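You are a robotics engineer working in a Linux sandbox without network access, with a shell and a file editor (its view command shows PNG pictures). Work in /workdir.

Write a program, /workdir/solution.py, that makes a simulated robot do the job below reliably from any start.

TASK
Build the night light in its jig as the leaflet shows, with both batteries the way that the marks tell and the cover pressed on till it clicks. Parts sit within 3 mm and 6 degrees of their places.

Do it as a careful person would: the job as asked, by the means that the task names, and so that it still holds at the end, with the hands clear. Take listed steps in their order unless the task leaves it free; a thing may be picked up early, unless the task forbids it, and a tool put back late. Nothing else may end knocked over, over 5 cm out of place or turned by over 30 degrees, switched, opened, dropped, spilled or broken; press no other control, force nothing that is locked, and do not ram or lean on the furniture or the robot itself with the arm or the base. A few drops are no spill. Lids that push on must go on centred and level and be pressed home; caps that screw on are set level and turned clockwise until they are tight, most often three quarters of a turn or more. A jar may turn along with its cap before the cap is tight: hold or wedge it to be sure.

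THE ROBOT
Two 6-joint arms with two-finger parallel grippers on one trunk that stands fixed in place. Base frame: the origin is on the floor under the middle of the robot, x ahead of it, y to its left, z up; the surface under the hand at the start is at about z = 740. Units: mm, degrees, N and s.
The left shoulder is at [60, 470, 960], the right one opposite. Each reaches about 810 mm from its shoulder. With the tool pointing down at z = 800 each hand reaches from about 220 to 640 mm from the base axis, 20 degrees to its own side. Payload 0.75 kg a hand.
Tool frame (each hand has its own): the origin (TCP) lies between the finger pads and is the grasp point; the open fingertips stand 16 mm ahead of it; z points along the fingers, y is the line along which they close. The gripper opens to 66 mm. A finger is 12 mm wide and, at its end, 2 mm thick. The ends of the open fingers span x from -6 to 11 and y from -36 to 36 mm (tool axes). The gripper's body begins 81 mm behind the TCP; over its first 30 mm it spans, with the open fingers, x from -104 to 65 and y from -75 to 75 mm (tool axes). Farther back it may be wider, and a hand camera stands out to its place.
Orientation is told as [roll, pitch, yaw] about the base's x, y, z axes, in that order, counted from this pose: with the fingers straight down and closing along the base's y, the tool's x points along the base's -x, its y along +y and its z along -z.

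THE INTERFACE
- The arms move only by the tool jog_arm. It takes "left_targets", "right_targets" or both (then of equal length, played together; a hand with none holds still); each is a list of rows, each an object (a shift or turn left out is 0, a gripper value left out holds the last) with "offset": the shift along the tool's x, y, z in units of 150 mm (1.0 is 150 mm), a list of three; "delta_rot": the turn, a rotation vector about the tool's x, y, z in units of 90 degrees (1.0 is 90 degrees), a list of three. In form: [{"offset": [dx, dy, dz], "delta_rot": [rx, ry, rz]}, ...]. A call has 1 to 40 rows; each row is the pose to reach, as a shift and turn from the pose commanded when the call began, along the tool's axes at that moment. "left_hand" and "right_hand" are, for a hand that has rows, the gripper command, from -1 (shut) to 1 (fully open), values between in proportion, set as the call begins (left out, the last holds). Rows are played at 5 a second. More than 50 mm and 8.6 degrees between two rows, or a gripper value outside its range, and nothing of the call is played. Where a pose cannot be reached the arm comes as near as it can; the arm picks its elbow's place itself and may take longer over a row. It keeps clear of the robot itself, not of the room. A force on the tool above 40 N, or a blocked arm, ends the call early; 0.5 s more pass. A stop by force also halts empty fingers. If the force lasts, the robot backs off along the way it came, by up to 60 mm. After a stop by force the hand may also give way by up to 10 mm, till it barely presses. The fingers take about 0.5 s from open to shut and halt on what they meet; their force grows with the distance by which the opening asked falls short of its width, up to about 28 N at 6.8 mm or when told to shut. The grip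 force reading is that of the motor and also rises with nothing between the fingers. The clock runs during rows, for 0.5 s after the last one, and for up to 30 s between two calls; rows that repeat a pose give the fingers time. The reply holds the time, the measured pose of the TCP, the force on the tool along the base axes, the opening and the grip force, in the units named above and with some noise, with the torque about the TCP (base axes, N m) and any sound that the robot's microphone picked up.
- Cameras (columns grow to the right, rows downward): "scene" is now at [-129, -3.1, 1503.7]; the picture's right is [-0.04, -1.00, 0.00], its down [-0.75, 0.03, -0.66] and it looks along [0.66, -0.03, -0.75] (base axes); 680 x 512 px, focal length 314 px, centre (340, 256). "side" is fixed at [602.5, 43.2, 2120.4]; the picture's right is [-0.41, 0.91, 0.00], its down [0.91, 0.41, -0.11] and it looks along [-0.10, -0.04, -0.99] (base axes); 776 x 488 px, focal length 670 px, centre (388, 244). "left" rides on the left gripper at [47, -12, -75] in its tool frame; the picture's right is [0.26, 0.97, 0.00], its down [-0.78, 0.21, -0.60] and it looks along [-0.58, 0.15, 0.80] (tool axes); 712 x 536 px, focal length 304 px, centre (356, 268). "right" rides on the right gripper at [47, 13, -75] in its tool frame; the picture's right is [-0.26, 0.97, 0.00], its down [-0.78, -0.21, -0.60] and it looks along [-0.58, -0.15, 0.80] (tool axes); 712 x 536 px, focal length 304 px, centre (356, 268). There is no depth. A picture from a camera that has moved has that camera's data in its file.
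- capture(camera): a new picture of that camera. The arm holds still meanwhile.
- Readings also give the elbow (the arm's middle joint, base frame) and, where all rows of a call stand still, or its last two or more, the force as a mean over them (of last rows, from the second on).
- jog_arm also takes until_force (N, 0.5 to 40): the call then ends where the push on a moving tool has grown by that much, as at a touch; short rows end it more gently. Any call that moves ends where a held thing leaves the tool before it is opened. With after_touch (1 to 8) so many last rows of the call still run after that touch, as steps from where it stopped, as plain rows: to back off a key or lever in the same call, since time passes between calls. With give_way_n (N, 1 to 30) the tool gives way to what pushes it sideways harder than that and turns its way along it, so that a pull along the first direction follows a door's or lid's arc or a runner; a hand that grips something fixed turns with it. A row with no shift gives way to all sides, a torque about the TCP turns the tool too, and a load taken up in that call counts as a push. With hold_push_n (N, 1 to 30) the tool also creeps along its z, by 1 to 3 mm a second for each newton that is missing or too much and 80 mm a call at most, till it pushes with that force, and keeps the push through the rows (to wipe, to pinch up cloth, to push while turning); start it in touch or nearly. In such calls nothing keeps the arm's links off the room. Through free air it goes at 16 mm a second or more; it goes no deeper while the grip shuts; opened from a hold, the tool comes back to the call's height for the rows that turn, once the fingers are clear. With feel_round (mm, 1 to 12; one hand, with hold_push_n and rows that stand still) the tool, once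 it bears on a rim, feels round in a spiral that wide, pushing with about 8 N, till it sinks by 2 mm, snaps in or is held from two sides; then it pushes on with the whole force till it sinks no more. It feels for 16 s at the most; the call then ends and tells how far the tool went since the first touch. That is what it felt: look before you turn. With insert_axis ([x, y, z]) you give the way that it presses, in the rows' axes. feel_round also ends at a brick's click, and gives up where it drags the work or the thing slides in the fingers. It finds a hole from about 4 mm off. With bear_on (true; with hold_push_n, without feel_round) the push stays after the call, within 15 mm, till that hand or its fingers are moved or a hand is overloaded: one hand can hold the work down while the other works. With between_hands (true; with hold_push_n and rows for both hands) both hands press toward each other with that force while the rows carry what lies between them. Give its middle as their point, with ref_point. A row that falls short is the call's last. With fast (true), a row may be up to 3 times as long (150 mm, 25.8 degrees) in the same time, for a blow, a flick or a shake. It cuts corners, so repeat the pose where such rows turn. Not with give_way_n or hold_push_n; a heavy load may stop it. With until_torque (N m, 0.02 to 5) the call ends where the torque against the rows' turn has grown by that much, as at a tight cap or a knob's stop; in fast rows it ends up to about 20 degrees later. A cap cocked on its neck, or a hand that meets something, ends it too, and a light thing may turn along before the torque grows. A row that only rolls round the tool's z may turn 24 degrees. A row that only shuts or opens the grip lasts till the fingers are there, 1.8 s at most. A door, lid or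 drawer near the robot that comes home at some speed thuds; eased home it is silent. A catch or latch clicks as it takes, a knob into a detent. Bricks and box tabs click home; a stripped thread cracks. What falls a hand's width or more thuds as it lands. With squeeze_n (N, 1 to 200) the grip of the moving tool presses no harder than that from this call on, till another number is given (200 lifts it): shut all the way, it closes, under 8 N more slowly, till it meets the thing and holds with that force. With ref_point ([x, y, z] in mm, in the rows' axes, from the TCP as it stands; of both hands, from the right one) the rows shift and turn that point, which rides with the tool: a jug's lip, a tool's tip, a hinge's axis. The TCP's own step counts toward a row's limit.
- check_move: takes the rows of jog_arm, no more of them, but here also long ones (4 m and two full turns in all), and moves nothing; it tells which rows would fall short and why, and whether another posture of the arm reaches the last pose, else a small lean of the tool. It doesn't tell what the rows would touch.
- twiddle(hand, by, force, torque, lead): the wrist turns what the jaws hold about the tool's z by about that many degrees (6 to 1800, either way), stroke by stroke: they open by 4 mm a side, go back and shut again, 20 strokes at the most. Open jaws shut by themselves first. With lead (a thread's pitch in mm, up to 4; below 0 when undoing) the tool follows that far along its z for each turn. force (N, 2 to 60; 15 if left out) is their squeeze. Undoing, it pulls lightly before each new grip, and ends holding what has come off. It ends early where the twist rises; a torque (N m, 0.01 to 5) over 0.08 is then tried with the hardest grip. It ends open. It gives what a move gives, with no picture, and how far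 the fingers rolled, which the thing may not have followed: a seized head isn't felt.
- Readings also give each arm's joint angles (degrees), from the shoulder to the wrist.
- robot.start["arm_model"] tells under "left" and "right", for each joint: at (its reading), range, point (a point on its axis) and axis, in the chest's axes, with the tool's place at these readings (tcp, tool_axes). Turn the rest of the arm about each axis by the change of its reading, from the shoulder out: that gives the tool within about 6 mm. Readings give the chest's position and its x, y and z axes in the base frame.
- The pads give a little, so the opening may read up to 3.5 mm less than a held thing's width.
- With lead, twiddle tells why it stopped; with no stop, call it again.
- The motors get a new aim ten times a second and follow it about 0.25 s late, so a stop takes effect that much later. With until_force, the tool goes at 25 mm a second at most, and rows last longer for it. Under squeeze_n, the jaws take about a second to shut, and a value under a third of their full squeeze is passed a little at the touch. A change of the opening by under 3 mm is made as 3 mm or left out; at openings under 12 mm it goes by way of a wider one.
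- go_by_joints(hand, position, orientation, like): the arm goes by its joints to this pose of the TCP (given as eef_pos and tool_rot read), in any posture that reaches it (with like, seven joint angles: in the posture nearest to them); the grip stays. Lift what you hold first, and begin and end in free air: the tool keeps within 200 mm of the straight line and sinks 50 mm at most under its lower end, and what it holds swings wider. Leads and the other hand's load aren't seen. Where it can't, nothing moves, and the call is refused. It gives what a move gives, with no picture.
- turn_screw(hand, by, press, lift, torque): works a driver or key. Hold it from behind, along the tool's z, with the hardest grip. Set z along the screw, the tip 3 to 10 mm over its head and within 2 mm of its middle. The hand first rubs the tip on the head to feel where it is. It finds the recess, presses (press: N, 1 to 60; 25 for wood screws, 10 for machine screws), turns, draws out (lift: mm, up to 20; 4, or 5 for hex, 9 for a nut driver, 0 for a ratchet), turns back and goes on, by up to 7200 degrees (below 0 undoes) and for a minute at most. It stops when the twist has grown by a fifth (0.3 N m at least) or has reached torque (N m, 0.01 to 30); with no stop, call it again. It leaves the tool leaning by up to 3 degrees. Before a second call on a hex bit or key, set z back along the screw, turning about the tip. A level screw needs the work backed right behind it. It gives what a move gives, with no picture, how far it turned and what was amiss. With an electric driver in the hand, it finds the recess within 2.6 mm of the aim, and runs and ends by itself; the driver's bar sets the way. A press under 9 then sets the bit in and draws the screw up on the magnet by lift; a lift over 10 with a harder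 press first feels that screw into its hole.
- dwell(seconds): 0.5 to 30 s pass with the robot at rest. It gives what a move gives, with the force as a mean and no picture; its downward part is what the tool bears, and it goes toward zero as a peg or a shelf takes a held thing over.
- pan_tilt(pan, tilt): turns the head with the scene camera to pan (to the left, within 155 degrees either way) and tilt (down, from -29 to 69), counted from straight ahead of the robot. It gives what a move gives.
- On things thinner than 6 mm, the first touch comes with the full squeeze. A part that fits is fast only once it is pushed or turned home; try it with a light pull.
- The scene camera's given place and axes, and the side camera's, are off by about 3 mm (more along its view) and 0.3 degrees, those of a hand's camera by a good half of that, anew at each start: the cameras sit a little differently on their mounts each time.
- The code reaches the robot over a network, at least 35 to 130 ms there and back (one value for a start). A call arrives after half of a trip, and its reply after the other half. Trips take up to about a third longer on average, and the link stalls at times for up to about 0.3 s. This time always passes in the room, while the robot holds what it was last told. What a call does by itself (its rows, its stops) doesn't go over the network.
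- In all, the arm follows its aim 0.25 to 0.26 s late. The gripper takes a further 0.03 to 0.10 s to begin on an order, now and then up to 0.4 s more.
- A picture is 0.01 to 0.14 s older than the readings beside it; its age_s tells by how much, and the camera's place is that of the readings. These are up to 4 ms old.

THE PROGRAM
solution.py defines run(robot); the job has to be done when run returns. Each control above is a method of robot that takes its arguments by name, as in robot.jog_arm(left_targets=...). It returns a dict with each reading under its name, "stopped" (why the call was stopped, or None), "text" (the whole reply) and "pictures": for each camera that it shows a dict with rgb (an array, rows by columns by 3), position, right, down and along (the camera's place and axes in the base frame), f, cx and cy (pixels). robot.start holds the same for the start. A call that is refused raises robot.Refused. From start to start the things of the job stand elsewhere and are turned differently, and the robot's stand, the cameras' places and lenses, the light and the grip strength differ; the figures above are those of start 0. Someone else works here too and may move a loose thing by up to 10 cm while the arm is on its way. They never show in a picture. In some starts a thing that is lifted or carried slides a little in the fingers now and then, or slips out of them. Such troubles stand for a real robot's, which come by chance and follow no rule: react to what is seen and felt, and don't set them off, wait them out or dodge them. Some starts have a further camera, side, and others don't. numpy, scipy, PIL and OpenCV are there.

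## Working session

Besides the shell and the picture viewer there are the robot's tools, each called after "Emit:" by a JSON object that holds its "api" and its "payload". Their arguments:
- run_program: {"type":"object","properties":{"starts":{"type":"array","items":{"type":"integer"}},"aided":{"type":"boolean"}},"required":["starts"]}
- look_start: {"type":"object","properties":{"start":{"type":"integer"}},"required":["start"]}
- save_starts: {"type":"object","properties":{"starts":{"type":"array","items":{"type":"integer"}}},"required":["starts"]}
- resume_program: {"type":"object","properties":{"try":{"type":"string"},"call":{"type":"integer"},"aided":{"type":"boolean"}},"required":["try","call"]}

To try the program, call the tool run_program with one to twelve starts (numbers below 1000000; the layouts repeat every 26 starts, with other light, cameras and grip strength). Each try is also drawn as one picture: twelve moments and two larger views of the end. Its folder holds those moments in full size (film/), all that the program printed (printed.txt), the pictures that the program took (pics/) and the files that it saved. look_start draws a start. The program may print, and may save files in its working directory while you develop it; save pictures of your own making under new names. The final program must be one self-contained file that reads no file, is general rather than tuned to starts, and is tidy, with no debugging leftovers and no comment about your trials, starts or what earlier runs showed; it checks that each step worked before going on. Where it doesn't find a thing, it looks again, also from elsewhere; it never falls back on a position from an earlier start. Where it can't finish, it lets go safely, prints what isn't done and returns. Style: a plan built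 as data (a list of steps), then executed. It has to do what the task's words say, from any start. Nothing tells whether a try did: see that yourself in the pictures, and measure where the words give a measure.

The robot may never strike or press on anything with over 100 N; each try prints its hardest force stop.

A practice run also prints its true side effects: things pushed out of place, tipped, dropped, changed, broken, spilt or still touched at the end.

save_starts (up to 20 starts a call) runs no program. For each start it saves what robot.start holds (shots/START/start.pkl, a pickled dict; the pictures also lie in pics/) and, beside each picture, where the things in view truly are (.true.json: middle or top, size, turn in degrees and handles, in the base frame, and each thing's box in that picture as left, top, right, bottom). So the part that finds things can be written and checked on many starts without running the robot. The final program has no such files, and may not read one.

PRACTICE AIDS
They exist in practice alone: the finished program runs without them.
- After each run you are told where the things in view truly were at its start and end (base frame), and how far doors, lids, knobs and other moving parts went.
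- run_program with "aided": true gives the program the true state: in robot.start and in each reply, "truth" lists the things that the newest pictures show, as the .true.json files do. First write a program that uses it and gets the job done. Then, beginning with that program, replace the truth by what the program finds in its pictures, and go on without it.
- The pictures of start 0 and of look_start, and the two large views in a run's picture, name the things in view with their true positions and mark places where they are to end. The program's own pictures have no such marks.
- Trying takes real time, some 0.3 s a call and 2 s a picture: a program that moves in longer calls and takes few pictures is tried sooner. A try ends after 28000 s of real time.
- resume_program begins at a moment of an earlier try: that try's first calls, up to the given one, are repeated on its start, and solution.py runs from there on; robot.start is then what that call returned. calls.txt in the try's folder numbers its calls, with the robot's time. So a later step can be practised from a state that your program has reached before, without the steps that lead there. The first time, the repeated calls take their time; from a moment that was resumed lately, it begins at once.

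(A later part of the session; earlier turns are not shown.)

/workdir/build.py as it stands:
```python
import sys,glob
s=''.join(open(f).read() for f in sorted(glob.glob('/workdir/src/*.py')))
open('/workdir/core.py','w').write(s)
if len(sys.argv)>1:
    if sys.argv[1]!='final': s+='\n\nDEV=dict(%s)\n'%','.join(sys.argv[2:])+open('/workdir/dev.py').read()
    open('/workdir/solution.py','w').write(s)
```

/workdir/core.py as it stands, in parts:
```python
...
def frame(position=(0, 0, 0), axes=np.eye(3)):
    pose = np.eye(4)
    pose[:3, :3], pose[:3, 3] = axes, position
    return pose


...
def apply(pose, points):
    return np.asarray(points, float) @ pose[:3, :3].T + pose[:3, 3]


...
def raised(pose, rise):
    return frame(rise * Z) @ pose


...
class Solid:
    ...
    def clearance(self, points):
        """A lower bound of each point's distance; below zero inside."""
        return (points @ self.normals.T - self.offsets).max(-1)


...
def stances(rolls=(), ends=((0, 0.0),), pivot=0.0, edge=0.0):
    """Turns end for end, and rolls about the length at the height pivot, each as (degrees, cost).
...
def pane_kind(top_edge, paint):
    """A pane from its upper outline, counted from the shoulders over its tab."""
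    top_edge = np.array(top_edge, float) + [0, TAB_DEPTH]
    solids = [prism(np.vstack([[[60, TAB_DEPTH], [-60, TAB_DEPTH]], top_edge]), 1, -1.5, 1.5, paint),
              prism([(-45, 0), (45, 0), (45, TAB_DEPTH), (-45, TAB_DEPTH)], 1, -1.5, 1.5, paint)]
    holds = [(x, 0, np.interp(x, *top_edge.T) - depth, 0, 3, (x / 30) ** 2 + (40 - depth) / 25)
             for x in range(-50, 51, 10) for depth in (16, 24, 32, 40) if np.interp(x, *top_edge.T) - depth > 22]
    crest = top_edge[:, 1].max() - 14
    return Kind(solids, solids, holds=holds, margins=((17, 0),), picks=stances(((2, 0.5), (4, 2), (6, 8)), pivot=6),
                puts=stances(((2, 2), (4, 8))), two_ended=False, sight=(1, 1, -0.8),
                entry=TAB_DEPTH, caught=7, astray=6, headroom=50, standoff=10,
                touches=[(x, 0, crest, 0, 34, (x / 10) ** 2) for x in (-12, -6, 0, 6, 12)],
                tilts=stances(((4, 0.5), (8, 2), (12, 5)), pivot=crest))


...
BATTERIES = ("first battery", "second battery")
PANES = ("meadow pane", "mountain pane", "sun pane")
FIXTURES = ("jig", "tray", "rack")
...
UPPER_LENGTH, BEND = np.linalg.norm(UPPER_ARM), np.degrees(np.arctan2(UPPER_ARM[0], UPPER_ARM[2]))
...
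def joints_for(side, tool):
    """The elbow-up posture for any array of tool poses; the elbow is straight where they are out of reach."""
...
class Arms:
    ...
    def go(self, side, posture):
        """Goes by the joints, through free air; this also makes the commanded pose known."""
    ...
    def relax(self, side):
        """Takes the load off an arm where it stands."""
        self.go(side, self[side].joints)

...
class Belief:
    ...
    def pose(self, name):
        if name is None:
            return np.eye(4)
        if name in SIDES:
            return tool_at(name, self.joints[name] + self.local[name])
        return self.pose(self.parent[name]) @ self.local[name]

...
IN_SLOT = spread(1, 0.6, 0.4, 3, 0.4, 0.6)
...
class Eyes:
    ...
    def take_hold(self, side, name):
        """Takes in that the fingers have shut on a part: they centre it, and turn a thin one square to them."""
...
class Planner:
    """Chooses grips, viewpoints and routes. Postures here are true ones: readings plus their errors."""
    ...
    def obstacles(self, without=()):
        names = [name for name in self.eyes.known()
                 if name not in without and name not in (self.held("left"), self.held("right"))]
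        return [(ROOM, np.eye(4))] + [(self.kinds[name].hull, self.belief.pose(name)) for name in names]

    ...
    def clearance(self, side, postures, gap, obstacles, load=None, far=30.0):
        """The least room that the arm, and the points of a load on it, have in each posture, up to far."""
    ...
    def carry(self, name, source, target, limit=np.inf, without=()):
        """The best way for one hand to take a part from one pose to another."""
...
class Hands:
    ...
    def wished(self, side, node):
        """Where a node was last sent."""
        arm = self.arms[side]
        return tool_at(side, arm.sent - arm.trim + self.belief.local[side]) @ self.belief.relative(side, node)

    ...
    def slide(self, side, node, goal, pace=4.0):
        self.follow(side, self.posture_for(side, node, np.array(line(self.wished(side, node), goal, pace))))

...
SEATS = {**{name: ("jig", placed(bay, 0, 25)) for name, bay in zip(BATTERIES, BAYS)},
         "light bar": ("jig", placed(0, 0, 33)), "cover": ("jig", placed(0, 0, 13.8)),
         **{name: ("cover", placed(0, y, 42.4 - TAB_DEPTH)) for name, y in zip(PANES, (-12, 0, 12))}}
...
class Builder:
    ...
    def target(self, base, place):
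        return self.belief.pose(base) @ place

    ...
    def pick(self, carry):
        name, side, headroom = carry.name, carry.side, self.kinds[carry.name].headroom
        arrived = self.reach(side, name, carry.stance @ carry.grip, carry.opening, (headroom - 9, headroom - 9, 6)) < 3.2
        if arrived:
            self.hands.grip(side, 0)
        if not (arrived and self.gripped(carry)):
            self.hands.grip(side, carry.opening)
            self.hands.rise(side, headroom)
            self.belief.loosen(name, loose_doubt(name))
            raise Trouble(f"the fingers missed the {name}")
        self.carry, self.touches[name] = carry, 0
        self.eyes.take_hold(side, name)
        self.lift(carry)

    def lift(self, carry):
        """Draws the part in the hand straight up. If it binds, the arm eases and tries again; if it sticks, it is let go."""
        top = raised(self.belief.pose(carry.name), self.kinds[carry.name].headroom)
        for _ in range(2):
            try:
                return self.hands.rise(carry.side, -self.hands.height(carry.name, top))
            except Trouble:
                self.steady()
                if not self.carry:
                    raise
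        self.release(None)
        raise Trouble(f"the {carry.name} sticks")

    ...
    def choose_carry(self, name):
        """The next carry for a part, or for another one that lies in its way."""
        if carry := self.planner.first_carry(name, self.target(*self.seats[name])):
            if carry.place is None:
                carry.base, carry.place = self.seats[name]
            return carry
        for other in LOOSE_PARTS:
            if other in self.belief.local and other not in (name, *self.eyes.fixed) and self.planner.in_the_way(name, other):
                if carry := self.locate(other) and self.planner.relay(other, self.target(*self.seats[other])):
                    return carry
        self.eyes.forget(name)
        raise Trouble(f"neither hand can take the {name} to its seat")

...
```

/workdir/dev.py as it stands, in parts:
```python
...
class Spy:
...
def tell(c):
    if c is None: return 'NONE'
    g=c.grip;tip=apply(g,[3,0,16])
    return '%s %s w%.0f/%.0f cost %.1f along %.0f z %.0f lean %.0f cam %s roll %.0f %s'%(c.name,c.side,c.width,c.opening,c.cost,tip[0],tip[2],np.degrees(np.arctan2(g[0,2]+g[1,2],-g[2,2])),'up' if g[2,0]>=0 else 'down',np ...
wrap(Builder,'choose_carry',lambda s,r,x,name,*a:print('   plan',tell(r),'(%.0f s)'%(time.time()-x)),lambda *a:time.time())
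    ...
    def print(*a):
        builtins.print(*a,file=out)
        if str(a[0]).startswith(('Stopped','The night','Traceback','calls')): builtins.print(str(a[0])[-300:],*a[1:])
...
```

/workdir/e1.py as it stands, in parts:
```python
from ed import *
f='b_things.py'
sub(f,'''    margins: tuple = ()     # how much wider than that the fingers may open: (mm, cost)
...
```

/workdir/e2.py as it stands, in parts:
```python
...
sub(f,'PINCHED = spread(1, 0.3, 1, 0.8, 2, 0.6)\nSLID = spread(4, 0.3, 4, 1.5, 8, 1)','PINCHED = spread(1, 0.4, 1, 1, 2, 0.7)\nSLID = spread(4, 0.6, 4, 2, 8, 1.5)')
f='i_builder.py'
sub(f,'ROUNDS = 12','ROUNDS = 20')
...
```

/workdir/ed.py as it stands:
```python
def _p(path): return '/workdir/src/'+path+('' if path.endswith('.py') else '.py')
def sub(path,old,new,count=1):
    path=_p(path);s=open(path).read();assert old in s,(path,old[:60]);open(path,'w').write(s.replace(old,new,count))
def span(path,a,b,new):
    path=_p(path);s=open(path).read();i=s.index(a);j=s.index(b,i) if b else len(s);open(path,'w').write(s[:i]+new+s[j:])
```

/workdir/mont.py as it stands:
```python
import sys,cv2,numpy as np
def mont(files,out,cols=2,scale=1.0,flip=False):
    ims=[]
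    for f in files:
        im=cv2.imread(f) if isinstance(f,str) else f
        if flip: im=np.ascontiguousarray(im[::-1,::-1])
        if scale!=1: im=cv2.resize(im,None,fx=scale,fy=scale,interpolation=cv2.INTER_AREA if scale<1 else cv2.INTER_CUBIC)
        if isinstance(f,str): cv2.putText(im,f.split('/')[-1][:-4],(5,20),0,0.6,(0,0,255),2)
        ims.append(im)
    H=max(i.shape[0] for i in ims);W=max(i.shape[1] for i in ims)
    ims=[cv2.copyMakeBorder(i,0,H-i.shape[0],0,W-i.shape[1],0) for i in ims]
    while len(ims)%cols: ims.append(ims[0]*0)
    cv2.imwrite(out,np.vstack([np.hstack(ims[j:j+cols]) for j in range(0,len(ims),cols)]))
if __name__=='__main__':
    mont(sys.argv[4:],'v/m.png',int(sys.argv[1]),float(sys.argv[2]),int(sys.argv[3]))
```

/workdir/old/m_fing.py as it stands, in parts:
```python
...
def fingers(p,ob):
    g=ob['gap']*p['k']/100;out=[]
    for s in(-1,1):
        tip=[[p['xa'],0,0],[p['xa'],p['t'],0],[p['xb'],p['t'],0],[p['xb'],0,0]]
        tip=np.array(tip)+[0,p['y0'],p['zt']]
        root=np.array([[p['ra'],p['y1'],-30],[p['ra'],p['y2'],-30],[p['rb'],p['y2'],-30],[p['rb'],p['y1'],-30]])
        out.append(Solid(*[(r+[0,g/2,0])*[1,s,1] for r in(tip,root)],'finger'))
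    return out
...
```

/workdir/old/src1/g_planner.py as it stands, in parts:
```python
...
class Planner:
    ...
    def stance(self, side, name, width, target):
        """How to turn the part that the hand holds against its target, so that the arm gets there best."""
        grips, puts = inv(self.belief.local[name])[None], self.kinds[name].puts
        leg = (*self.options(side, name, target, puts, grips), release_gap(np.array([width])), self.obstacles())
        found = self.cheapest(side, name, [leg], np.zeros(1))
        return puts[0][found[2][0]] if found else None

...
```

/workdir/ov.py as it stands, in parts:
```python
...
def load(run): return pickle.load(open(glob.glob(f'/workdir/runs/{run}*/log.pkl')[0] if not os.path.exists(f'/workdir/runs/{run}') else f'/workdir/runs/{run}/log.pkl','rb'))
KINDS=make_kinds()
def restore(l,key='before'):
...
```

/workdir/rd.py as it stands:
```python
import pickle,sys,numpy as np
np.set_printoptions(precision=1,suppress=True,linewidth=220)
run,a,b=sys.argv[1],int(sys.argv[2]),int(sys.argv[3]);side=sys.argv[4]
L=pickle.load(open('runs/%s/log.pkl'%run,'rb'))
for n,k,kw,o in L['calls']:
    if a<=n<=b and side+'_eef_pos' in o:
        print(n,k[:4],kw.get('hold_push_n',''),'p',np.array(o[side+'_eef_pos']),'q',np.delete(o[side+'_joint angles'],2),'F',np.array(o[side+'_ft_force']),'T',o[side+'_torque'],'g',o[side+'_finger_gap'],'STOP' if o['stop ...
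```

```bash
cd /workdir && for f in $(grep -l "plan sun pane.*roll [46]" runs/0*/dev.txt); do echo $f $(grep "plan sun" $f | head -1| cut -c18-80) stops: $(sed -n '/== 10 seat/,$p' $f | grep -c "TROUBLE.*force on"); done; cat > t_sun.py <<'E'
from ov import *
import dataclasses
for run in sys.argv[1:]:
    L=load(run)['looks'];i=next(i for i,l in enumerate(L) if l['before']['step']==10)
    e,v,p=restore(L[i],'after');b=e.belief;N='sun pane';target=b.pose('cover')@SEATS[N][1]
    print(run,'joint errors',b.local['right'])
    for rolls in (((2,.5),(4,2),(6,8)),((2,.5),(4,2)),((2,.5),)):
        e.kinds=dict(KINDS,**{N:dataclasses.replace(KINDS[N],picks=stances(rolls,pivot=6))});P=Planner(e)
        c=P.carry(N,b.pose(N),target)
        if not c: print('  none');continue
        g=c.grip;tip=apply(g,[3,0,16]);T=c.source@c.stance@g
        print('  %s cost %.1f'%(c.side,c.cost),tip.round(),'lean %.0f'%np.degrees(np.arctan2(g[0,2],-g[2,2])),'roll %.0f'%np.degrees(np.arcsin(c.stance[2,1])),'pick',(joints_for(c.side,T)-b.local[c.side]).round(),(joints_for(c.side,raised(T,50))-b.local[c.side]).round(),'put',(joints_for(c.side,raised(target@g,50))-b.local[c.side]).round())
E
python t_sun.py 034_start112 034_start118 034_start110 034_start119
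```

```text
runs/019_start32/dev.txt right w3/20 cost 13.4 along 47 z 81 lean -54 cam up roll 4 (0 stops: 0
runs/019_start34/dev.txt right w3/20 cost 19.1 along 47 z 73 lean -48 cam up roll 6 (0 stops: 1
runs/022_start40/dev.txt right w3/20 cost 22.4 along 47 z 72 lean -42 cam up roll 6 (0 stops: 1
runs/022_start41/dev.txt right w3/20 cost 7.2 along 37 z 84 lean -48 cam up roll 4 (0 s stops: 0
runs/022_start58/dev.txt right w3/20 cost 16.2 along 47 z 97 lean -54 cam up roll 4 (0 stops: 0
runs/022_start60/dev.txt right w3/20 cost 22.4 along 47 z 72 lean -42 cam up roll 6 (0 stops: 0
runs/023_start66/dev.txt right w3/20 cost 21.2 along 47 z 72 lean -42 cam up roll 6 (0 stops: 1
runs/027_start66/dev.txt right w3/20 cost 20.9 along 47 z 72 lean -42 cam up roll 6 (0 stops: 0
runs/027_start84/dev.txt right w3/20 cost 17.0 along 47 z 97 lean -54 cam up roll 4 (0 stops: 0
runs/028_start84/dev.txt right w3/20 cost 17.2 along 47 z 97 lean -54 cam up roll 4 (0 stops: 0
runs/028_start86/dev.txt right w3/20 cost 21.6 along 47 z 72 lean -42 cam up roll 6 (0 stops: 1
runs/028_start92/dev.txt right w3/20 cost 21.2 along 47 z 72 lean -42 cam up roll 6 (0 stops: 0
runs/028_start93/dev.txt right w3/20 cost 7.3 along 27 z 92 lean -48 cam up roll 4 (0 s stops: 0
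runs/034_start110/dev.txt right w3/20 cost 16.3 along 47 z 97 lean -54 cam up roll 4 (0 stops: 0
runs/034_start112/dev.txt right w3/20 cost 22.6 along 47 z 72 lean -42 cam up roll 6 (0 stops: 1
runs/034_start118/dev.txt right w3/20 cost 21.5 along 47 z 72 lean -42 cam up roll 6 (0 stops: 1
runs/034_start119/dev.txt right w3/20 cost 6.8 along 37 z 84 lean -48 cam up roll 4 (0 s stops: 0
034_start112 joint errors [ 1.15  0.09 -0.18 -0.37 -2.36  3.33]
  right cost 22.6 [47.  0. 72.] lean -42 roll 6 pick [-2. 65. 35. 43. 82. 74.] [-2. 62. 32. 43. 87. 79.] put [ 22.  65.  19.  39.  82. 108.]
  none
  none
034_start118 joint errors [-0.64 -0.27  0.36  5.35 -2.42  1.3 ]
  right cost 21.5 [47.  0. 72.] lean -42 roll 6 pick [-0. 64. 37. 38. 81. 76.] [-0. 61. 34. 37. 85. 80.] put [ 24.  66.  17.  33.  83. 110.]
  none
  none
034_start110 joint errors [-0.67 -0.4   0.66  1.89 -1.15 -3.27]
  right cost 16.3 [47.  0. 97.] lean -54 roll 4 pick [ 0. 66. 36. 53. 82. 81.] [ 0. 62. 34. 53. 85. 86.] put [ 25.  66.  18.  48.  75. 113.]
  right cost 16.3 [47.  0. 97.] lean -54 roll 4 pick [ 0. 66. 36. 53. 82. 81.] [ 0. 62. 34. 53. 85. 86.] put [ 25.  66.  18.  48.  75. 113.]
  none
034_start119 joint errors [ 0.8   0.3  -0.38 -2.86  1.12 -0.53]
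  right cost 6.8 [37.  0. 84.] lean -48 roll 4 pick [-4. 64. 39. 52. 80. 77.] [-4. 60. 37. 51. 84. 81.] put [ 21.  56.  38.  49.  70. 103.]
  right cost 6.8 [37.  0. 84.] lean -48 roll 4 pick [-4. 64. 39. 52. 80. 77.] [-4. 60. 37. 51. 84. 81.] put [ 21.  56.  38.  49.  70. 103.]
  right cost 9.7 [17.  0. 96.] lean -48 roll 2 pick [-2. 66. 33. 51. 83. 83.] [-2. 63. 28. 51. 88. 88.] put [ 23.  60.  28.  48.  73. 109.]
```

```bash
cd /workdir && cat > t_sun2.py <<'E'
from ov import *
import dataclasses
def near(j):
    turn_, shoulder, elbow, roll, wrist, twist = np.moveaxis(j, -1, 0)
    return np.stack([(np.abs(turn_) - 90) / 25, (shoulder - 60) / 8.5, (BEND + 36 - elbow) / 20, (elbow - 140) / 25,
                         (np.abs(roll) - 80) / 45, (40 - wrist) / 22, (wrist - 100) / 20, (np.abs(twist) - 150) / 18]).max(0)
for run in sys.argv[1:]:
    L=load(run)['looks'];i=next(i for i,l in enumerate(L) if l['before']['step']==10)
    e,v,p=restore(L[i],'after');b=e.belief;N='sun pane';target=b.pose('cover')@SEATS[N][1];P=Planner(e);s='right'
    g,o,w,c=P.grips[N];src=b.pose(N);print(run,src[:3,3],target[:3,3])
    J=lambda T:joints_for(s,T)-b.local[s]
    put=np.min([np.maximum(near(J(target@st@g)),near(J(raised(target@st@g,50)))) for st in KINDS[N].puts[0]],0)
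    for roll in (2,4,5,6):
        st=stances(((roll,0),),pivot=6)[0][2];T=src@st@g
        pick=np.maximum(near(J(T)),near(J(raised(T,50))))
        room=P.clearance(s,joints_for(s,T),o,P.obstacles((N,)),far=10)
        worst=np.where(room>0,np.maximum(pick,put),9)
        for k in np.argsort(worst)[:2]:
            print('  roll',roll,np.degrees(np.arcsin(st[2,1])).round(),'pick %.2f put %.2f'%(pick[k],put[k]),apply(g[k],[3,0,16]).round(),'lean %.0f'%np.degrees(np.arctan2(g[k][0,2],-g[k][2,2])),J(T[k]).round(1),J(raised(T[k],50)).round(1))
E
python t_sun2.py 034_start112 034_start118 034_start110
```

```text
034_start112 [ 670.59 -289.2   745.56] [603.89 -40.11 784.65]
  roll 2 2.0 pick 1.79 put 1.79 [51.  0. 70.] lean 12 [ 14.7  72.5  11.5 -11.6 100.1 100.4] [ 14.7  68.   11.5 -11.8 104.5  99.4]
  roll 2 2.0 pick 1.79 put 1.79 [-29.   0. 105.] lean 12 [ 22.   69.8  11.5 -11.4 104.2 -73. ] [ 22.   65.6  11.5 -11.7 108.3 -73.9]
  roll 4 4.0 pick 1.24 put 0.77 [-13.   0. 116.] lean -60 [-0.6 70.5 26.7 60.8 87.4 77.4] [-0.6 67.9 22.5 60.5 90.8 83.4]
  roll 4 4.0 pick 1.26 put 0.83 [ -3.   0. 100.] lean -54 [-0.4 70.  27.  54.9 86.5 78.2] [-0.4 67.6 22.2 54.5 90.6 84.1]
  roll 5 5.0 pick 0.95 put 0.83 [ -3.   0. 100.] lean -54 [-0.4 67.7 31.6 55.2 84.5 75.5] [-0.4 64.6 28.2 54.6 88.3 80.8]
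  roll 5 5.0 pick 0.96 put 0.87 [-13.   0. 116.] lean -60 [  -0.3   67.5   31.7   61.1   85.7 -105.2] [ -0.3  64.5  28.2  60.6  88.9 -99.4]
  roll 6 6.0 pick 0.74 put 0.71 [ 7.  0. 99.] lean -54 [  -1.1   65.4   35.6   55.5   83.5 -107.1] [  -1.1   62.1   32.5   54.8   87.2 -101.9]
  roll 6 6.0 pick 0.74 put 0.66 [ -3.   0. 117.] lean -60 [  -1.3   65.6   35.5   61.3   85.1 -108.1] [  -1.3   62.3   32.5   60.8   88.2 -102.6]
034_start118 [ 668.31 -285.07  745.31] [601.76 -35.72 784.21]
  roll 2 2.0 pick 1.82 put 1.82 [30.  0. 89.] lean -6 [ 12.9  70.8  10.9   0.2  97.9 100.6] [ 12.9  66.3  10.9   0.2 102.4 101.1]
  roll 2 2.0 pick 1.82 put 1.82 [-40.   0. 105.] lean -6 [ 19.6  69.5  10.9  -0.2  98.6 -72.6] [ 19.6  65.2  10.9  -0.1 102.9 -72.2]
  roll 4 4.0 pick 1.06 put 0.67 [ 7.  0. 99.] lean -54 [ 0.8 68.8 29.7 49.1 85.8 78.5] [ 0.8 65.8 26.1 48.7 89.7 83.8]
  roll 4 4.0 pick 1.06 put 0.89 [ -3.   0. 100.] lean -54 [ 1.8 68.7 29.8 49.2 85.1 79.1] [ 1.8 65.8 26.1 48.7 89.  84.5]
  roll 5 5.0 pick 0.83 put 0.67 [ 7.  0. 99.] lean -54 [ 0.8 66.9 33.7 49.5 84.1 76. ] [ 0.8 63.5 30.8 48.9 87.7 81.1]
  roll 5 5.0 pick 0.83 put 0.71 [ -3.   0. 117.] lean -60 [   0.9   66.5   33.9   55.4   85.5 -104.6] [  0.9  63.2  30.7  54.8  88.6 -99. ]
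  roll 6 6.0 pick 0.64 put 0.56 [17.  0. 97.] lean -54 [   0.2   65.    37.1   49.7   83.1 -106.5] [   0.2   61.5   34.5   49.1   86.7 -101.4]
  roll 6 6.0 pick 0.64 put 0.53 [  7.   0. 116.] lean -60 [  -0.    65.    37.1   55.5   85.  -107.4] [  -0.    61.5   34.4   55.    88.  -102. ]
034_start110 [ 665.36 -249.53  745.44] [603.15  -0.2  784.33]
  roll 2 2.0 pick 1.11 put 0.55 [47.  0. 97.] lean -54 [ 0.4 69.5 28.8 52.5 85.2 85.4] [ 0.4 66.4 25.2 52.2 89.  90.8]
  roll 2 2.0 pick 1.12 put 0.71 [ 27.   0. 116.] lean -60 [ 1.2 69.5 28.7 58.6 85.4 85.3] [ 1.2 66.5 25.1 58.2 88.6 91. ]
  roll 4 4.0 pick 0.68 put 0.55 [47.  0. 97.] lean -54 [ 0.4 65.8 36.3 53.2 81.8 80.7] [ 0.4 62.1 33.9 52.5 85.3 85.6]
  roll 4 4.0 pick 0.68 put 0.64 [47.  0. 97.] lean -54 [  0.8  65.2  36.4  53.2  81.8 -98.8] [  0.8  61.8  33.7  52.5  85.3 -93.7]
  roll 5 5.0 pick 0.51 put 0.55 [47.  0. 97.] lean -54 [ 0.4 64.3 39.3 53.5 80.3 78.5] [ 0.4 60.5 37.2 52.8 83.7 83.5]
  roll 5 5.0 pick 0.53 put 0.56 [ 37.   0. 109.] lean -60 [   0.6   64.5   39.2   59.5   81.8 -102.6] [  0.6  60.7  37.2  58.7  84.6 -97.4]
  roll 6 6.0 pick 0.46 put 0.49 [ 37.   0. 109.] lean -60 [ 0.3 63.9 41.6 59.8 80.7 74.8] [ 0.3 59.7 40.1 59.  83.4 79.9]
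  roll 6 6.0 pick 0.47 put 0.52 [47.  0. 89.] lean -54 [ 0.4 64.  41.5 54.  78.7 76.1] [ 0.4 59.8 40.1 53.1 81.9 80.8]
```

```bash
cd /workdir && python - <<'E'
from ed import *
sub('i_builder','''        """Draws the part in the hand straight up. If it binds, the arm eases and tries again; if it sticks, it is let go."""
        top = raised(self.belief.pose(carry.name), self.kinds[carry.name].headroom)
''','''        """Draws the part in the hand straight up. If it binds, the arm eases and tries again; if it sticks, it is let go."""
        top = raised(self.belief.pose(carry.name), self.kinds[carry.name].headroom)
        if carry.name in PANES:
            self.arms.relax(carry.side)
''')
E
grep -n "look 105 " runs/034_start112/dev.txt; grep -n "look 110 " runs/034_start118/dev.txt;  python build.py dev "resume=('034_start112',105)"
```

```text
395: look 105 (#304) right
415: look 110 (#311) right
```

Emit:
{"api": "resume_program", "payload": {"try": "034_start112", "call": 304, "aided": true}}

```text
start 112: the program ran to its end; ended at 651 s after 56 calls; force stops 1, the hardest at 40 N; side effects: none; picture: runs/035_start112/film.png
truly, at the start (base frame, mm): light bar middle [600.0, 210.0, 759.0], turned -90.0 degrees; meadow pane middle [535.0, -300.0, 776.0], turned -90.0 degrees; mountain pane middle [600.0, -300.0, 795.0], turned -90.0 degrees; sun pane middle [665.0, -300.0, 814.0], turned -90.0 degrees; battery middle [412.0, 53.0, 747.0], turned 42.0 degrees; battery middle [437.0, -106.0, 747.0], turned 114.0 degrees; wooden cover middle [470.0, 224.0, 767.0], turned -81.0 degrees; night light chassis middle [590.0, -50.0, 764.0], turned -90.0 degrees
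truly, at the end (base frame, mm): light bar middle [591.0, -50.0, 777.0], turned -90.0 degrees; meadow pane middle [578.0, -49.0, 815.0], turned -90.0 degrees; mountain pane middle [591.0, -49.0, 834.0], turned -90.0 degrees; sun pane middle [602.0, -50.0, 852.0], turned -90.0 degrees; battery middle [590.0, -21.0, 766.0], turned -90.0 degrees; battery middle [590.0, -79.0, 765.0], turned -90.0 degrees; wooden cover middle [590.0, -50.0, 775.0], turned 90.0 degrees
The night light is built.
calls 360 pictures 21 real 126 cpu 8 MB 186
```

```bash
cd /workdir && grep -v "^ look" runs/035_start112/dev.txt | cut -c1-200 | head -30; python rd.py 035_start112 310 324 right | cut -c1-160;  python build.py dev "resume=('034_start118',110)"
```

```text
resumed at call 304
== 0 seat sun pane #304
 - locate #304
   ~travel #305 right [ 611. -322.  876.] q [12. 31. 87. 18. 33. 49.]
    ~0 sun pane True 0.95 of 169 s1.0 moved [ 0.2 -0.3 -0.1 -0.3 -0.2  0.1] vs truth [ 6.5 10.8 -0.5] 0.9
   plan sun pane right w3/20 cost 23.8 along 47 z 72 lean -42 cam up roll 6  (0 s)
 - pick #306
   ~travel #308 right [ 665. -350.  879.] q [-1. 63. 31. 42. 85. 83.]
   ~trim [ 27.4   4.6 -31.8  -0.2  -0.3   0.1]
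   ~trim [ 28.1   4.  -31.6  -0.1   0.   -0.1]
    ?3 jig True 0.68 of 58 s0.4 / 0.93 of 42 s0.1 moved [-0.1  0.1  0.1  0.   0.  -0. ] vs truth [1.4 9.6 1.2] 0.9
   ~trim [ 4.2  0.7 -5.1 -0.  -0.1 -0. ]
   gap 2.0 F 29.2 off plan [ 0.1 -0.   0.1  0.   0.   0. ]
   !#318 jog_arm  stops so far: 1, the hardest at 40 N stopped in row 10 (right hand): the force on the tool passed its limit at 40 N (the readings are from after the stop); the commanded pose is now 
   TROUBLE #318 the right arm was stopped: stopped in row 10 (right hand): the force on the tool passed its limit at 40 N (the readings are from after the stop); the commanded pose is now the measured
 - insert #320
   ~travel #321 right [ 605. -100.  914.] q [ 24.  62.  25.  39.  76. 108.]
   ~travel #322 left [553.  47. 920.] q [37. 45. 53. 15. 53. 11.]
   misfit 3 over 47.8 beside 3.5 [ 0.1  5.  47.2  0.1 -0.5  0.4] vs truth [ 2.4 11.5  4. ] 1.4
    ~4 sun pane True 0.98 of 65 s1.0 moved [ 6.   0.1 -3.4  0.2 -3.1  0.1] vs truth [2.4 9.2 0.5] 1.4
    ?5 jig True 0.60 of 67 s1.0 / 0.72 of 68 s0.5 moved [-0.4  0.7  0.1  0.1  0.1 -0.1] vs truth [1.4 9.6 1.2] 0.9
   ~trim [ 0.8  2.  41.8  0.  -0.2  0.1]
    ~6 sun pane True 0.95 of 67 s2.3 moved [-1.   0.4  0.4  0.1  0.2 -0.2] vs truth [ 2.   9.2 -0.2] 0.9
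    ?7 jig True 0.69 of 61 s0.5 / 0.71 of 61 s0.2 moved [ 0.  -0.2  0.  -0.   0.   0. ] vs truth [1.5 9.6 1.2] 1.0
   ~trim [ 0.5  0.5 17.8  0.  -0.1 -0.1]
    ~8 sun pane True 0.90 of 61 s0.2 moved [-0.  -0.  -0.1 -0.   0.  -0. ] vs truth [2.2 9.6 0.4] 0.8
    ?9 jig True 0.68 of 73 s0.3 / 0.67 of 73 s0.1 moved [-0.  -0.   0.1 -0.   0.   0. ] vs truth [1.5 9.6 1.2] 1.0
   peck [ 1.3  1.2  0.4 -0.   0.1 -0.2]
    ~10 sun pane True 0.91 of 55 s0.3 moved [-0.6 -0.2  0.3 -0.1  0.3  0.1] vs truth [1.4 8.8 0.4] 0.9
    ?11 jig True 0.63 of 80 s0.5 / 0.65 of 82 s0.2 moved [-0.2 -0.1  0.2 -0.   0.1  0. ] vs truth [1.4 9.6 1.2] 1.0
310 jog_  p [ 659.4 -360.4  871.1] q [-2.4 63.  31.7 42.5 86.2 78.7] F [ 4.2 -0.5  2.7] T [0.09, 0.14, 0.05] g 20.2  
312 jog_  p [ 658.9 -359.8  871.4] q [-2.4 63.  31.7 42.8 86.4 78.4] F [2.5 0.2 2.7] T [-0.09, 0.15, 0.04] g 20.2  
314 jog_  p [ 659.  -359.6  835.9] q [-2.4 65.3 34.1 43.1 83.1 75.4] F [2.2 0.7 2.9] T [-0.08, 0.16, 0.04] g 20.2  
315 jog_  p [ 658.5 -359.4  829.8] q [-2.4 65.8 34.2 43.1 82.7 75.1] F [-3.7 -0.7  2.9] T [-0.1, 0.18, 0.02] g 20.2  
316 jog_  p [ 659.1 -359.4  829.6] q [-2.4 65.8 34.1 43.2 82.6 75.1] F [-5.3 -0.8  2.5] T [-0.14, 0.02, 0.11] g 2.0  
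317 go_b  p [ 659.4 -359.4  829.4] q [-2.4 65.8 34.3 43.2 82.4 75. ] F [11.3 -0.4 -0.6] T [0.08, 0.12, 0.07] g 2.0  
318 jog_  p [ 658.5 -354.5  838.1] q [-1.5 66.1 31.2 41.5 84.7 79.1] F [-7.8  1.   0.1] T [0.05, -0.11, 0.12] g 2.2 STOP 
319 go_b  p [ 658.8 -354.5  838.2] q [-1.6 66.2 31.1 41.5 84.7 78.9] F [-7.9  0.8 -2.5] T [0.17, -0.17, 0.13] g 2.2  
320 jog_  p [ 656.8 -355.5  875.4] q [-1.5 64.7 26.9 40.9 89.7 83.1] F [-0.1 -0.5 -5.6] T [0.05, -0.11, -0.03] g 2.0  
321 jog_  p [ 604.  -112.2  912.6] q [ 22.5  61.8  25.5  38.6  78.5 104.3] F [ 2.3 -0.1 -5.1] T [0.0, 0.09, 0.13] g 2.0  
322 jog_  p [ 603.8 -111.9  913.2] q [ 22.5  61.8  25.4  38.6  78.5 104.3] F [ 2.8 -0.4 -5. ] T [0.03, 0.08, 0.13] g 2.0  
323 jog_  p [ 603.9 -112.   913.9] q [ 22.5  61.7  25.4  38.6  78.4 104.3] F [ 2.9  1.7 -4. ] T [0.01, 0.05, 0.14] g 2.0  
```

Emit:
{"api": "resume_program", "payload": {"try": "034_start118", "call": 311, "aided": true}}

```text
start 118: the program ran to its end; ended at 749 s after 73 calls; force stops 0; side effects: none; picture: runs/036_start118/film.png
truly, at the start (base frame, mm): light bar middle [600.0, 210.0, 759.0], turned -90.0 degrees; meadow pane middle [535.0, -300.0, 776.0], turned -90.0 degrees; mountain pane middle [600.0, -300.0, 795.0], turned -90.0 degrees; sun pane middle [665.0, -300.0, 814.0], turned -90.0 degrees; battery middle [446.0, -53.0, 747.0], turned 100.0 degrees; battery middle [662.0, 211.0, 755.0], turned -12.0 degrees; wooden cover middle [454.0, 207.0, 766.0], turned 73.0 degrees; night light chassis middle [590.0, -50.0, 764.0], turned -90.0 degrees
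truly, at the end (base frame, mm): light bar middle [590.0, -50.0, 777.0], turned -90.0 degrees; meadow pane middle [578.0, -50.0, 815.0], turned -90.0 degrees; mountain pane middle [591.0, -50.0, 834.0], turned -90.0 degrees; sun pane middle [671.0, -299.0, 814.0], turned -90.0 degrees; battery middle [590.0, -79.0, 766.0], turned -90.0 degrees; battery middle [590.0, -21.0, 765.0], turned -91.0 degrees; wooden cover middle [590.0, -50.0, 775.0], turned 90.0 degrees
Stopped because neither hand can take the sun pane to its seat. Not done: fit the sun pane; take the hands clear
calls 384 pictures 23 real 215 cpu 6 MB 206
```

```bash
cd /workdir && grep -v "^ look" runs/036_start118/dev.txt | cut -c1-200 | head -30; python rd.py 036_start118 317 330 right | cut -c1-160
```

```text
resumed at call 311
== 0 seat sun pane #311
 - locate #311
   ~travel #312 right [ 610. -320.  876.] q [12. 31. 88. 18. 32. 49.]
    ~0 sun pane True 0.94 of 168 s1.0 moved [ 0.  -0.3 -0.1 -0.1 -0.1  0. ] vs truth [ 3.9 15.1 -0.7] 0.9
   plan sun pane right w3/20 cost 21.6 along 47 z 72 lean -42 cam up roll 6  (0 s)
 - pick #313
   ~travel #315 right [ 663. -348.  879.] q [-1. 61. 34. 42. 83. 82.]
   ~trim [ 25.2   5.3 -33.   -0.3  -0.2   0.1]
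   ~trim [ 30.9   4.  -30.8   0.    0.1  -0.3]
   ~trim [  2.3   2.1 -13.6  -0.5  -0.1   0.4]
   TROUBLE #325 the fingers missed the sun pane
 - locate #325
   ~travel #326 right [ 613. -323.  877.] q [12. 31. 87. 18. 33. 29.]
    ~4 sun pane True 0.93 of 143 s1.7 moved [-0.2 -2.3  0.7 -6.5 -0.8 -0.3] vs truth [ 3.3 15.3 -0.5] 0.7
   TROUBLE #328 neither hand can take the sun pane to its seat
 - locate #328
   ~travel #329 left [ 419.  470. 1035.] q [ 0.  0. 95.  0. 85.  0.]
   ~travel #330 right [ 417. -470. 1035.] q [ 0.  0. 95.  0. 85.  0.]
   ~travel #331 right [ 614. -325.  877.] q [11. 31. 86. 18. 33.  9.]
    ~5 sun pane True 0.96 of 157 s3.4 moved [-0.8 -2.1 -0.3 -6.5 -0.3 -0.2] vs truth [ 4.  15.1 -0.9] 0.8
   TROUBLE #332 neither hand can take the sun pane to its seat
 - locate #332
   ~travel #333 right [ 418. -469. 1035.] q [ 0.  0. 95.  0. 85.  0.]
   ~travel #334 right [ 614. -324.  877.] q [11. 31. 86. 18. 33.  9.]
    ~6 sun pane True 0.95 of 156 s3.2 moved [-0.8 -1.9 -0.3 -6.5 -0.3 -0.2] vs truth [ 4.1 15.1 -0.9] 0.8
   TROUBLE #335 neither hand can take the sun pane to its seat
 - locate #335
   ~travel #336 right [ 420. -471. 1036.] q [ 0.  0. 95.  0. 85.  0.]
   ~travel #337 right [ 614. -324.  878.] q [11. 31. 86. 18. 33.  9.]
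317 jog_  p [ 652.7 -355.4  856.8] q [-0.4 61.9 34.2 36.8 84.9 79.5] F [3.3 0.1 3.6] T [-0.15, 0.14, 0.0] g 19.6  
319 jog_  p [ 651.1 -349.7  858.8] q [ 0.1 61.7 34.2 37.  85.1 79.5] F [ 5.1 -0.1  4.6] T [-0.02, 0.09, -0.03] g 19.6  
321 jog_  p [ 651.6 -359.1  827.4] q [-0.9 63.5 36.7 37.4 82.  76.6] F [ 2.3 -3.   6.7] T [0.07, 0.07, -0.04] g 19.2  
322 jog_  p [ 650.8 -359.9  822.4] q [-1.1 64.2 36.6 37.7 82.1 76.2] F [-18.2  -3.2   8.4] T [0.05, -0.2, -0.21] g 19.2  
323 jog_  p [ 651.2 -360.   822. ] q [-1.1 64.4 36.1 37.9 82.3 76. ] F [-20.9  -5.1  11.4] T [0.08, -0.31, -0.24] g 18.5  
324 jog_  p [ 651.2 -359.9  821.8] q [-1.2 64.4 36.3 38.  82.2 75.5] F [-10.2  -6.2  13.7] T [0.15, -0.09, -0.01] g 18.5  
325 jog_  p [ 648.1 -349.9  854. ] q [ 0.1 61.9 34.7 36.8 85.4 79.3] F [-1.4  0.2 -4.8] T [0.06, -0.15, 0.01] g 19.6  
326 jog_  p [ 605.6 -325.9  870.7] q [12.3 31.1 86.8 12.5 34.9 27.5] F [ 1.8 -0.4  3.4] T [-0.08, 0.03, 0.05] g 19.6  
327 jog_  p [ 605.2 -325.9  869.2] q [12.3 31.2 86.9 12.5 34.8 27.3] F [3.5 0.6 1.3] T [0.04, 0.16, -0.07] g 66.1  
329 jog_  p [ 604.5 -325.8  867.8] q [12.3 31.3 87.  12.5 34.8 27.3] F [0.6 0.  1.9] T [0.01, 0.08, -0.07] g 66.1  
330 jog_  p [ 410.9 -484.6 1036.2] q [ 0.7 -0.2 95.1 -5.5 87.1 -1.3] F [9.3 0.5 2.1] T [-0.07, -0.11, -0.1] g 66.1  
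```

```bash
cd /workdir && python - <<'E'
from ed import *
sub('i_builder','''        if carry.name in PANES:
            self.arms.relax(carry.side)
''','')
sub('i_builder','''        self.eyes.take_hold(side, name)
        self.lift(carry)
''','''        self.eyes.take_hold(side, name)
        if name in PANES:
            self.ease(carry)
        self.lift(carry)

    def ease(self, carry):
        """Moves a pane that was tilted for the pick a third of the way back, so that it does not wedge in its slot."""
        back = (carry.source @ (carry.grip - carry.stance @ carry.grip))[:3, 3] / 3
        self.hands.slide(carry.side, carry.side, frame(back) @ self.hands.wished(carry.side, carry.side))
''')
sub('i_builder','''        """The next carry for a part, or for another one that lies in its way."""
''','''        """The next carry for a part, or for another one that lies in its way. A pane's lean in the rack yields to the fingers."""
        if self.belief.parent[name] == "rack":
            self.belief.put(name, self.eyes.slots[name], IN_SLOT, "rack")
''')
sub('b_things','margins=((17, 0),), picks','margins=((42, 0), (30, 1), (17, 3)), picks')
E
python build.py; python - <<'E'
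from ov import *
for run in ('034_start107','034_start110','034_start112','034_start118','034_start119','034_start120'):
    L=load(run)['looks']
    for step,N in zip((8,9,10),PANES):
        i=next(i for i,l in enumerate(L) if l['before']['step']==step)
        e,v,p=restore(L[i],'after');b=e.belief;b.put(N,e.slots[N],IN_SLOT,'rack');P=Planner(e)
        c=P.carry(N,b.pose(N),b.pose('cover')@SEATS[N][1]);g=c.grip
        print(run,N,'cost %.1f'%c.cost,c.opening,apply(g,[3,0,16]).round(),'roll %.0f'%np.degrees(np.arcsin(c.stance[2,1])),(c.source@(g-c.stance@g))[:3,3]/3)
E
grep -n "look 4 " runs/036_start118/dev.txt; python build.py dev "resume=('034_start112',105)"
```

```text
034_start107 meadow pane cost 0.5 45 [-1.  0. 30.] roll 0 [0. 0. 0.]
034_start107 mountain pane cost 0.6 45 [-2.  0. 68.] roll 0 [0. 0. 0.]
034_start107 sun pane cost 0.9 45 [18.  0. 95.] roll 0 [0. 0. 0.]
034_start110 meadow pane cost 5.9 45 [27.  0. 44.] roll 0 [0. 0. 0.]
034_start110 mountain pane cost 7.1 45 [27.  0. 68.] roll 0 [0. 0. 0.]
034_start110 sun pane cost 16.5 45 [47.  0. 97.] roll 4 [ 2.28 -0.    0.07]
034_start112 meadow pane cost 2.1 45 [17.  0. 30.] roll 0 [0. 0. 0.]
034_start112 mountain pane cost 3.1 45 [17.  0. 68.] roll 0 [0. 0. 0.]
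034_start112 sun pane cost 16.4 45 [ 17.   0. 113.] roll 6 [3.96 0.07 0.2 ]
034_start118 meadow pane cost 2.3 45 [17.  0. 30.] roll 0 [0. 0. 0.]
034_start118 mountain pane cost 3.2 45 [17.  0. 68.] roll 0 [0. 0. 0.]
034_start118 sun pane cost 16.1 45 [ 27.   0. 108.] roll 6 [3.8  0.07 0.2 ]
034_start119 meadow pane cost 1.4 45 [ 7.  0. 31.] roll 0 [0. 0. 0.]
034_start119 mountain pane cost 1.9 45 [ 7.  0. 67.] roll 0 [0. 0. 0.]
034_start119 sun pane cost 5.9 45 [17.  0. 97.] roll 4 [ 2.27 -0.01  0.07]
034_start120 meadow pane cost 1.9 45 [17.  0. 30.] roll 0 [0. 0. 0.]
034_start120 mountain pane cost 2.3 45 [ 7.  0. 67.] roll 0 [0. 0. 0.]
034_start120 sun pane cost 2.6 45 [17.  0. 97.] roll 0 [0. 0. 0.]
19: look 4 (#328) right
```

Emit:
{"api": "resume_program", "payload": {"try": "034_start112", "call": 304, "aided": true}}

```text
start 112: the program ran to its end; ended at 654 s after 60 calls; force stops 0; side effects: none; picture: runs/037_start112/film.png
truly, at the start (base frame, mm): light bar middle [600.0, 210.0, 759.0], turned -90.0 degrees; meadow pane middle [535.0, -300.0, 776.0], turned -90.0 degrees; mountain pane middle [600.0, -300.0, 795.0], turned -90.0 degrees; sun pane middle [665.0, -300.0, 814.0], turned -90.0 degrees; battery middle [412.0, 53.0, 747.0], turned 42.0 degrees; battery middle [437.0, -106.0, 747.0], turned 114.0 degrees; wooden cover middle [470.0, 224.0, 767.0], turned -81.0 degrees; night light chassis middle [590.0, -50.0, 764.0], turned -90.0 degrees
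truly, at the end (base frame, mm): meadow pane middle [578.0, -50.0, 815.0], turned -90.0 degrees; mountain pane middle [590.0, -50.0, 834.0], turned -90.0 degrees; sun pane middle [602.0, -50.0, 852.0], turned -90.0 degrees; wooden cover middle [590.0, -50.0, 775.0], turned 90.0 degrees
The night light is built.
calls 364 pictures 23 real 145 cpu 7 MB 186
```

```bash
cd /workdir && grep -v "^ look" runs/037_start112/dev.txt | cut -c1-200 | head -22; python rd.py 037_start112 312 322 right | cut -c1-160; cat runs/036_start118/calls.txt | sed -n '1,3p;324,332p' | cut -c1-150
```

```text
resumed at call 304
== 0 seat sun pane #304
 - locate #304
   ~travel #305 right [ 612. -322.  877.] q [12. 31. 87. 18. 33. 49.]
    ~0 sun pane True 0.96 of 168 s1.2 moved [ 0.3 -0.4 -0.2 -0.3 -0.2  0.1] vs truth [ 6.5 10.7 -0.6] 0.9
   plan sun pane right w3/45 cost 16.4 along 17 z 113 lean -54 cam up roll 6  (0 s)
 - pick #306
   ~travel #308 right [ 659. -321.  913.] q [-1. 61. 33. 54. 86. 81.]
   ~trim [ 33.2   4.7 -24.4  -0.1  -0.3  -0.1]
   ~trim [ 31.    3.2 -23.3   0.3  -0.2   0.2]
    ?3 jig False 0.52 of 116 s0.4 / 0.96 of 66 s0.4 moved [0. 0. 0. 0. 0. 0.] vs truth [1.4 9.6 1.2] 0.9
   ~trim [ 4.9  1.6 -3.2 -0.3  0.1 -0.3]
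   gap 2.0 F 29.0 off plan [ 2.8 -0.  -1.7  0.  -0.   0. ]
 - insert #319
   ~travel #320 right [601. -71. 947.] q [ 24.  60.  27.  51.  72. 104.]
   ~travel #321 left [553.  47. 919.] q [37. 45. 53. 15. 53. 11.]
   misfit 3 over 47.1 beside 1.7 [ 0.5  3.3 46.7  0.2 -0.5  0.2] vs truth [ 2.7 10.   0.4] 1.2
    ~4 sun pane True 0.98 of 67 s0.5 moved [ 1.6  0.3 -0.4  0.2 -0.2  0.1] vs truth [ 2.8  8.8 -0. ] 1.3
   ~trim [ 1.5  1.4 40.4  0.2 -0.4  0.3]
    ~6 sun pane True 0.97 of 65 s0.9 moved [-0.3  0.2  0.1  0.   0.1 -0.2] vs truth [2.1 9.2 0.1] 1.0
   ~trim [ 0.6  2.  20.1  0.3 -0.2 -0.1]
    ~8 sun pane True 0.92 of 59 s0.4 moved [-0.1  0.  -0.1  0.   0.  -0.1] vs truth [2.2 8.7 0.6] 0.8
312 jog_  p [ 653.7 -332.3  905.8] q [-2.4 61.5 34.2 54.7 87.7 76.2] F [ 5.8 -0.3  2.5] T [-0.05, 0.17, 0.05] g 45.0  
314 jog_  p [ 655.7 -331.   873.2] q [-2.4 63.6 36.5 55.5 84.7 72. ] F [ 0.1 -1.2  2.1] T [-0.07, 0.14, 0.05] g 45.0  
315 jog_  p [ 654.7 -331.6  868.5] q [-2.4 63.9 36.6 55.3 84.6 72.2] F [ 0.2 -0.4  3.1] T [0.03, 0.15, 0.05] g 45.0  
316 jog_  p [ 654.6 -331.5  866. ] q [-2.4 64.2 36.6 55.3 84.5 72.1] F [-1.3 -0.5  2.6] T [0.02, 0.1, 0.03] g 45.0  
317 jog_  p [ 655.8 -331.5  864.7] q [-2.4 64.2 37.  55.6 83.9 71.7] F [-3.3  0.5  0.7] T [-0.03, 0.04, 0.08] g 2.0  
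318 jog_  p [ 657.1 -331.8  864.6] q [-2.4 65.7 34.  55.3 85.4 73.1] F [-19.7   0.3   1.7] T [0.1, -0.09, -0.07] g 2.0  
319 jog_  p [ 656.8 -332.3  909.9] q [-2.4 63.  30.4 54.8 89.  78.4] F [ 0.2 -0.1 -4.8] T [0.04, -0.17, -0.04] g 2.0  
320 jog_  p [600.3 -83.  946.1] q [ 22.6  60.2  28.2  50.9  74.1 100.2] F [ 5.6  1.2 -4.4] T [0.03, 0.02, 0.17] g 2.0  
321 jog_  p [600.5 -83.1 946.8] q [ 22.6  60.2  28.2  50.9  74.1 100.2] F [ 5.7  1.4 -4.6] T [0.03, 0.05, 0.12] g 2.0  
322 jog_  p [600.6 -83.  947.3] q [ 22.6  60.1  28.2  50.9  74.1 100.2] F [ 6.3  1.1 -4.6] T [0.03, -0.01, 0.19] g 2.0  
1 1.8 s go_by_joints
2 2.6 s go_by_joints
3 4.2 s go_by_joints
324 596.2 s jog_arm
325 598.8 s jog_arm
326 604.0 s jog_arm
327 605.4 s jog_arm
328 605.5 s capture
329 611.0 s jog_arm
330 614.6 s jog_arm
331 618.2 s jog_arm
332 618.3 s capture
```

```bash
cd /workdir && python build.py dev "resume=('036_start118',4)" step=10
```

```text
(no output)
```

Emit:
{"api": "resume_program", "payload": {"try": "036_start118", "call": 328, "aided": true}}

```text
start 118: the program ran to its end; ended at 681 s after 52 calls; force stops 0; side effects: none; picture: runs/038_start118/film.png
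truly, at the start (base frame, mm): light bar middle [600.0, 210.0, 759.0], turned -90.0 degrees; meadow pane middle [535.0, -300.0, 776.0], turned -90.0 degrees; mountain pane middle [600.0, -300.0, 795.0], turned -90.0 degrees; sun pane middle [665.0, -300.0, 814.0], turned -90.0 degrees; battery middle [446.0, -53.0, 747.0], turned 100.0 degrees; battery middle [662.0, 211.0, 755.0], turned -12.0 degrees; wooden cover middle [454.0, 207.0, 766.0], turned 73.0 degrees; night light chassis middle [590.0, -50.0, 764.0], turned -90.0 degrees
truly, at the end (base frame, mm): meadow pane middle [578.0, -50.0, 815.0], turned -90.0 degrees; mountain pane middle [591.0, -50.0, 834.0], turned -90.0 degrees; sun pane middle [602.0, -49.0, 852.0], turned -90.0 degrees; wooden cover middle [590.0, -50.0, 775.0], turned 90.0 degrees
The night light is built.
calls 380 pictures 21 real 114 cpu 6 MB 154
```

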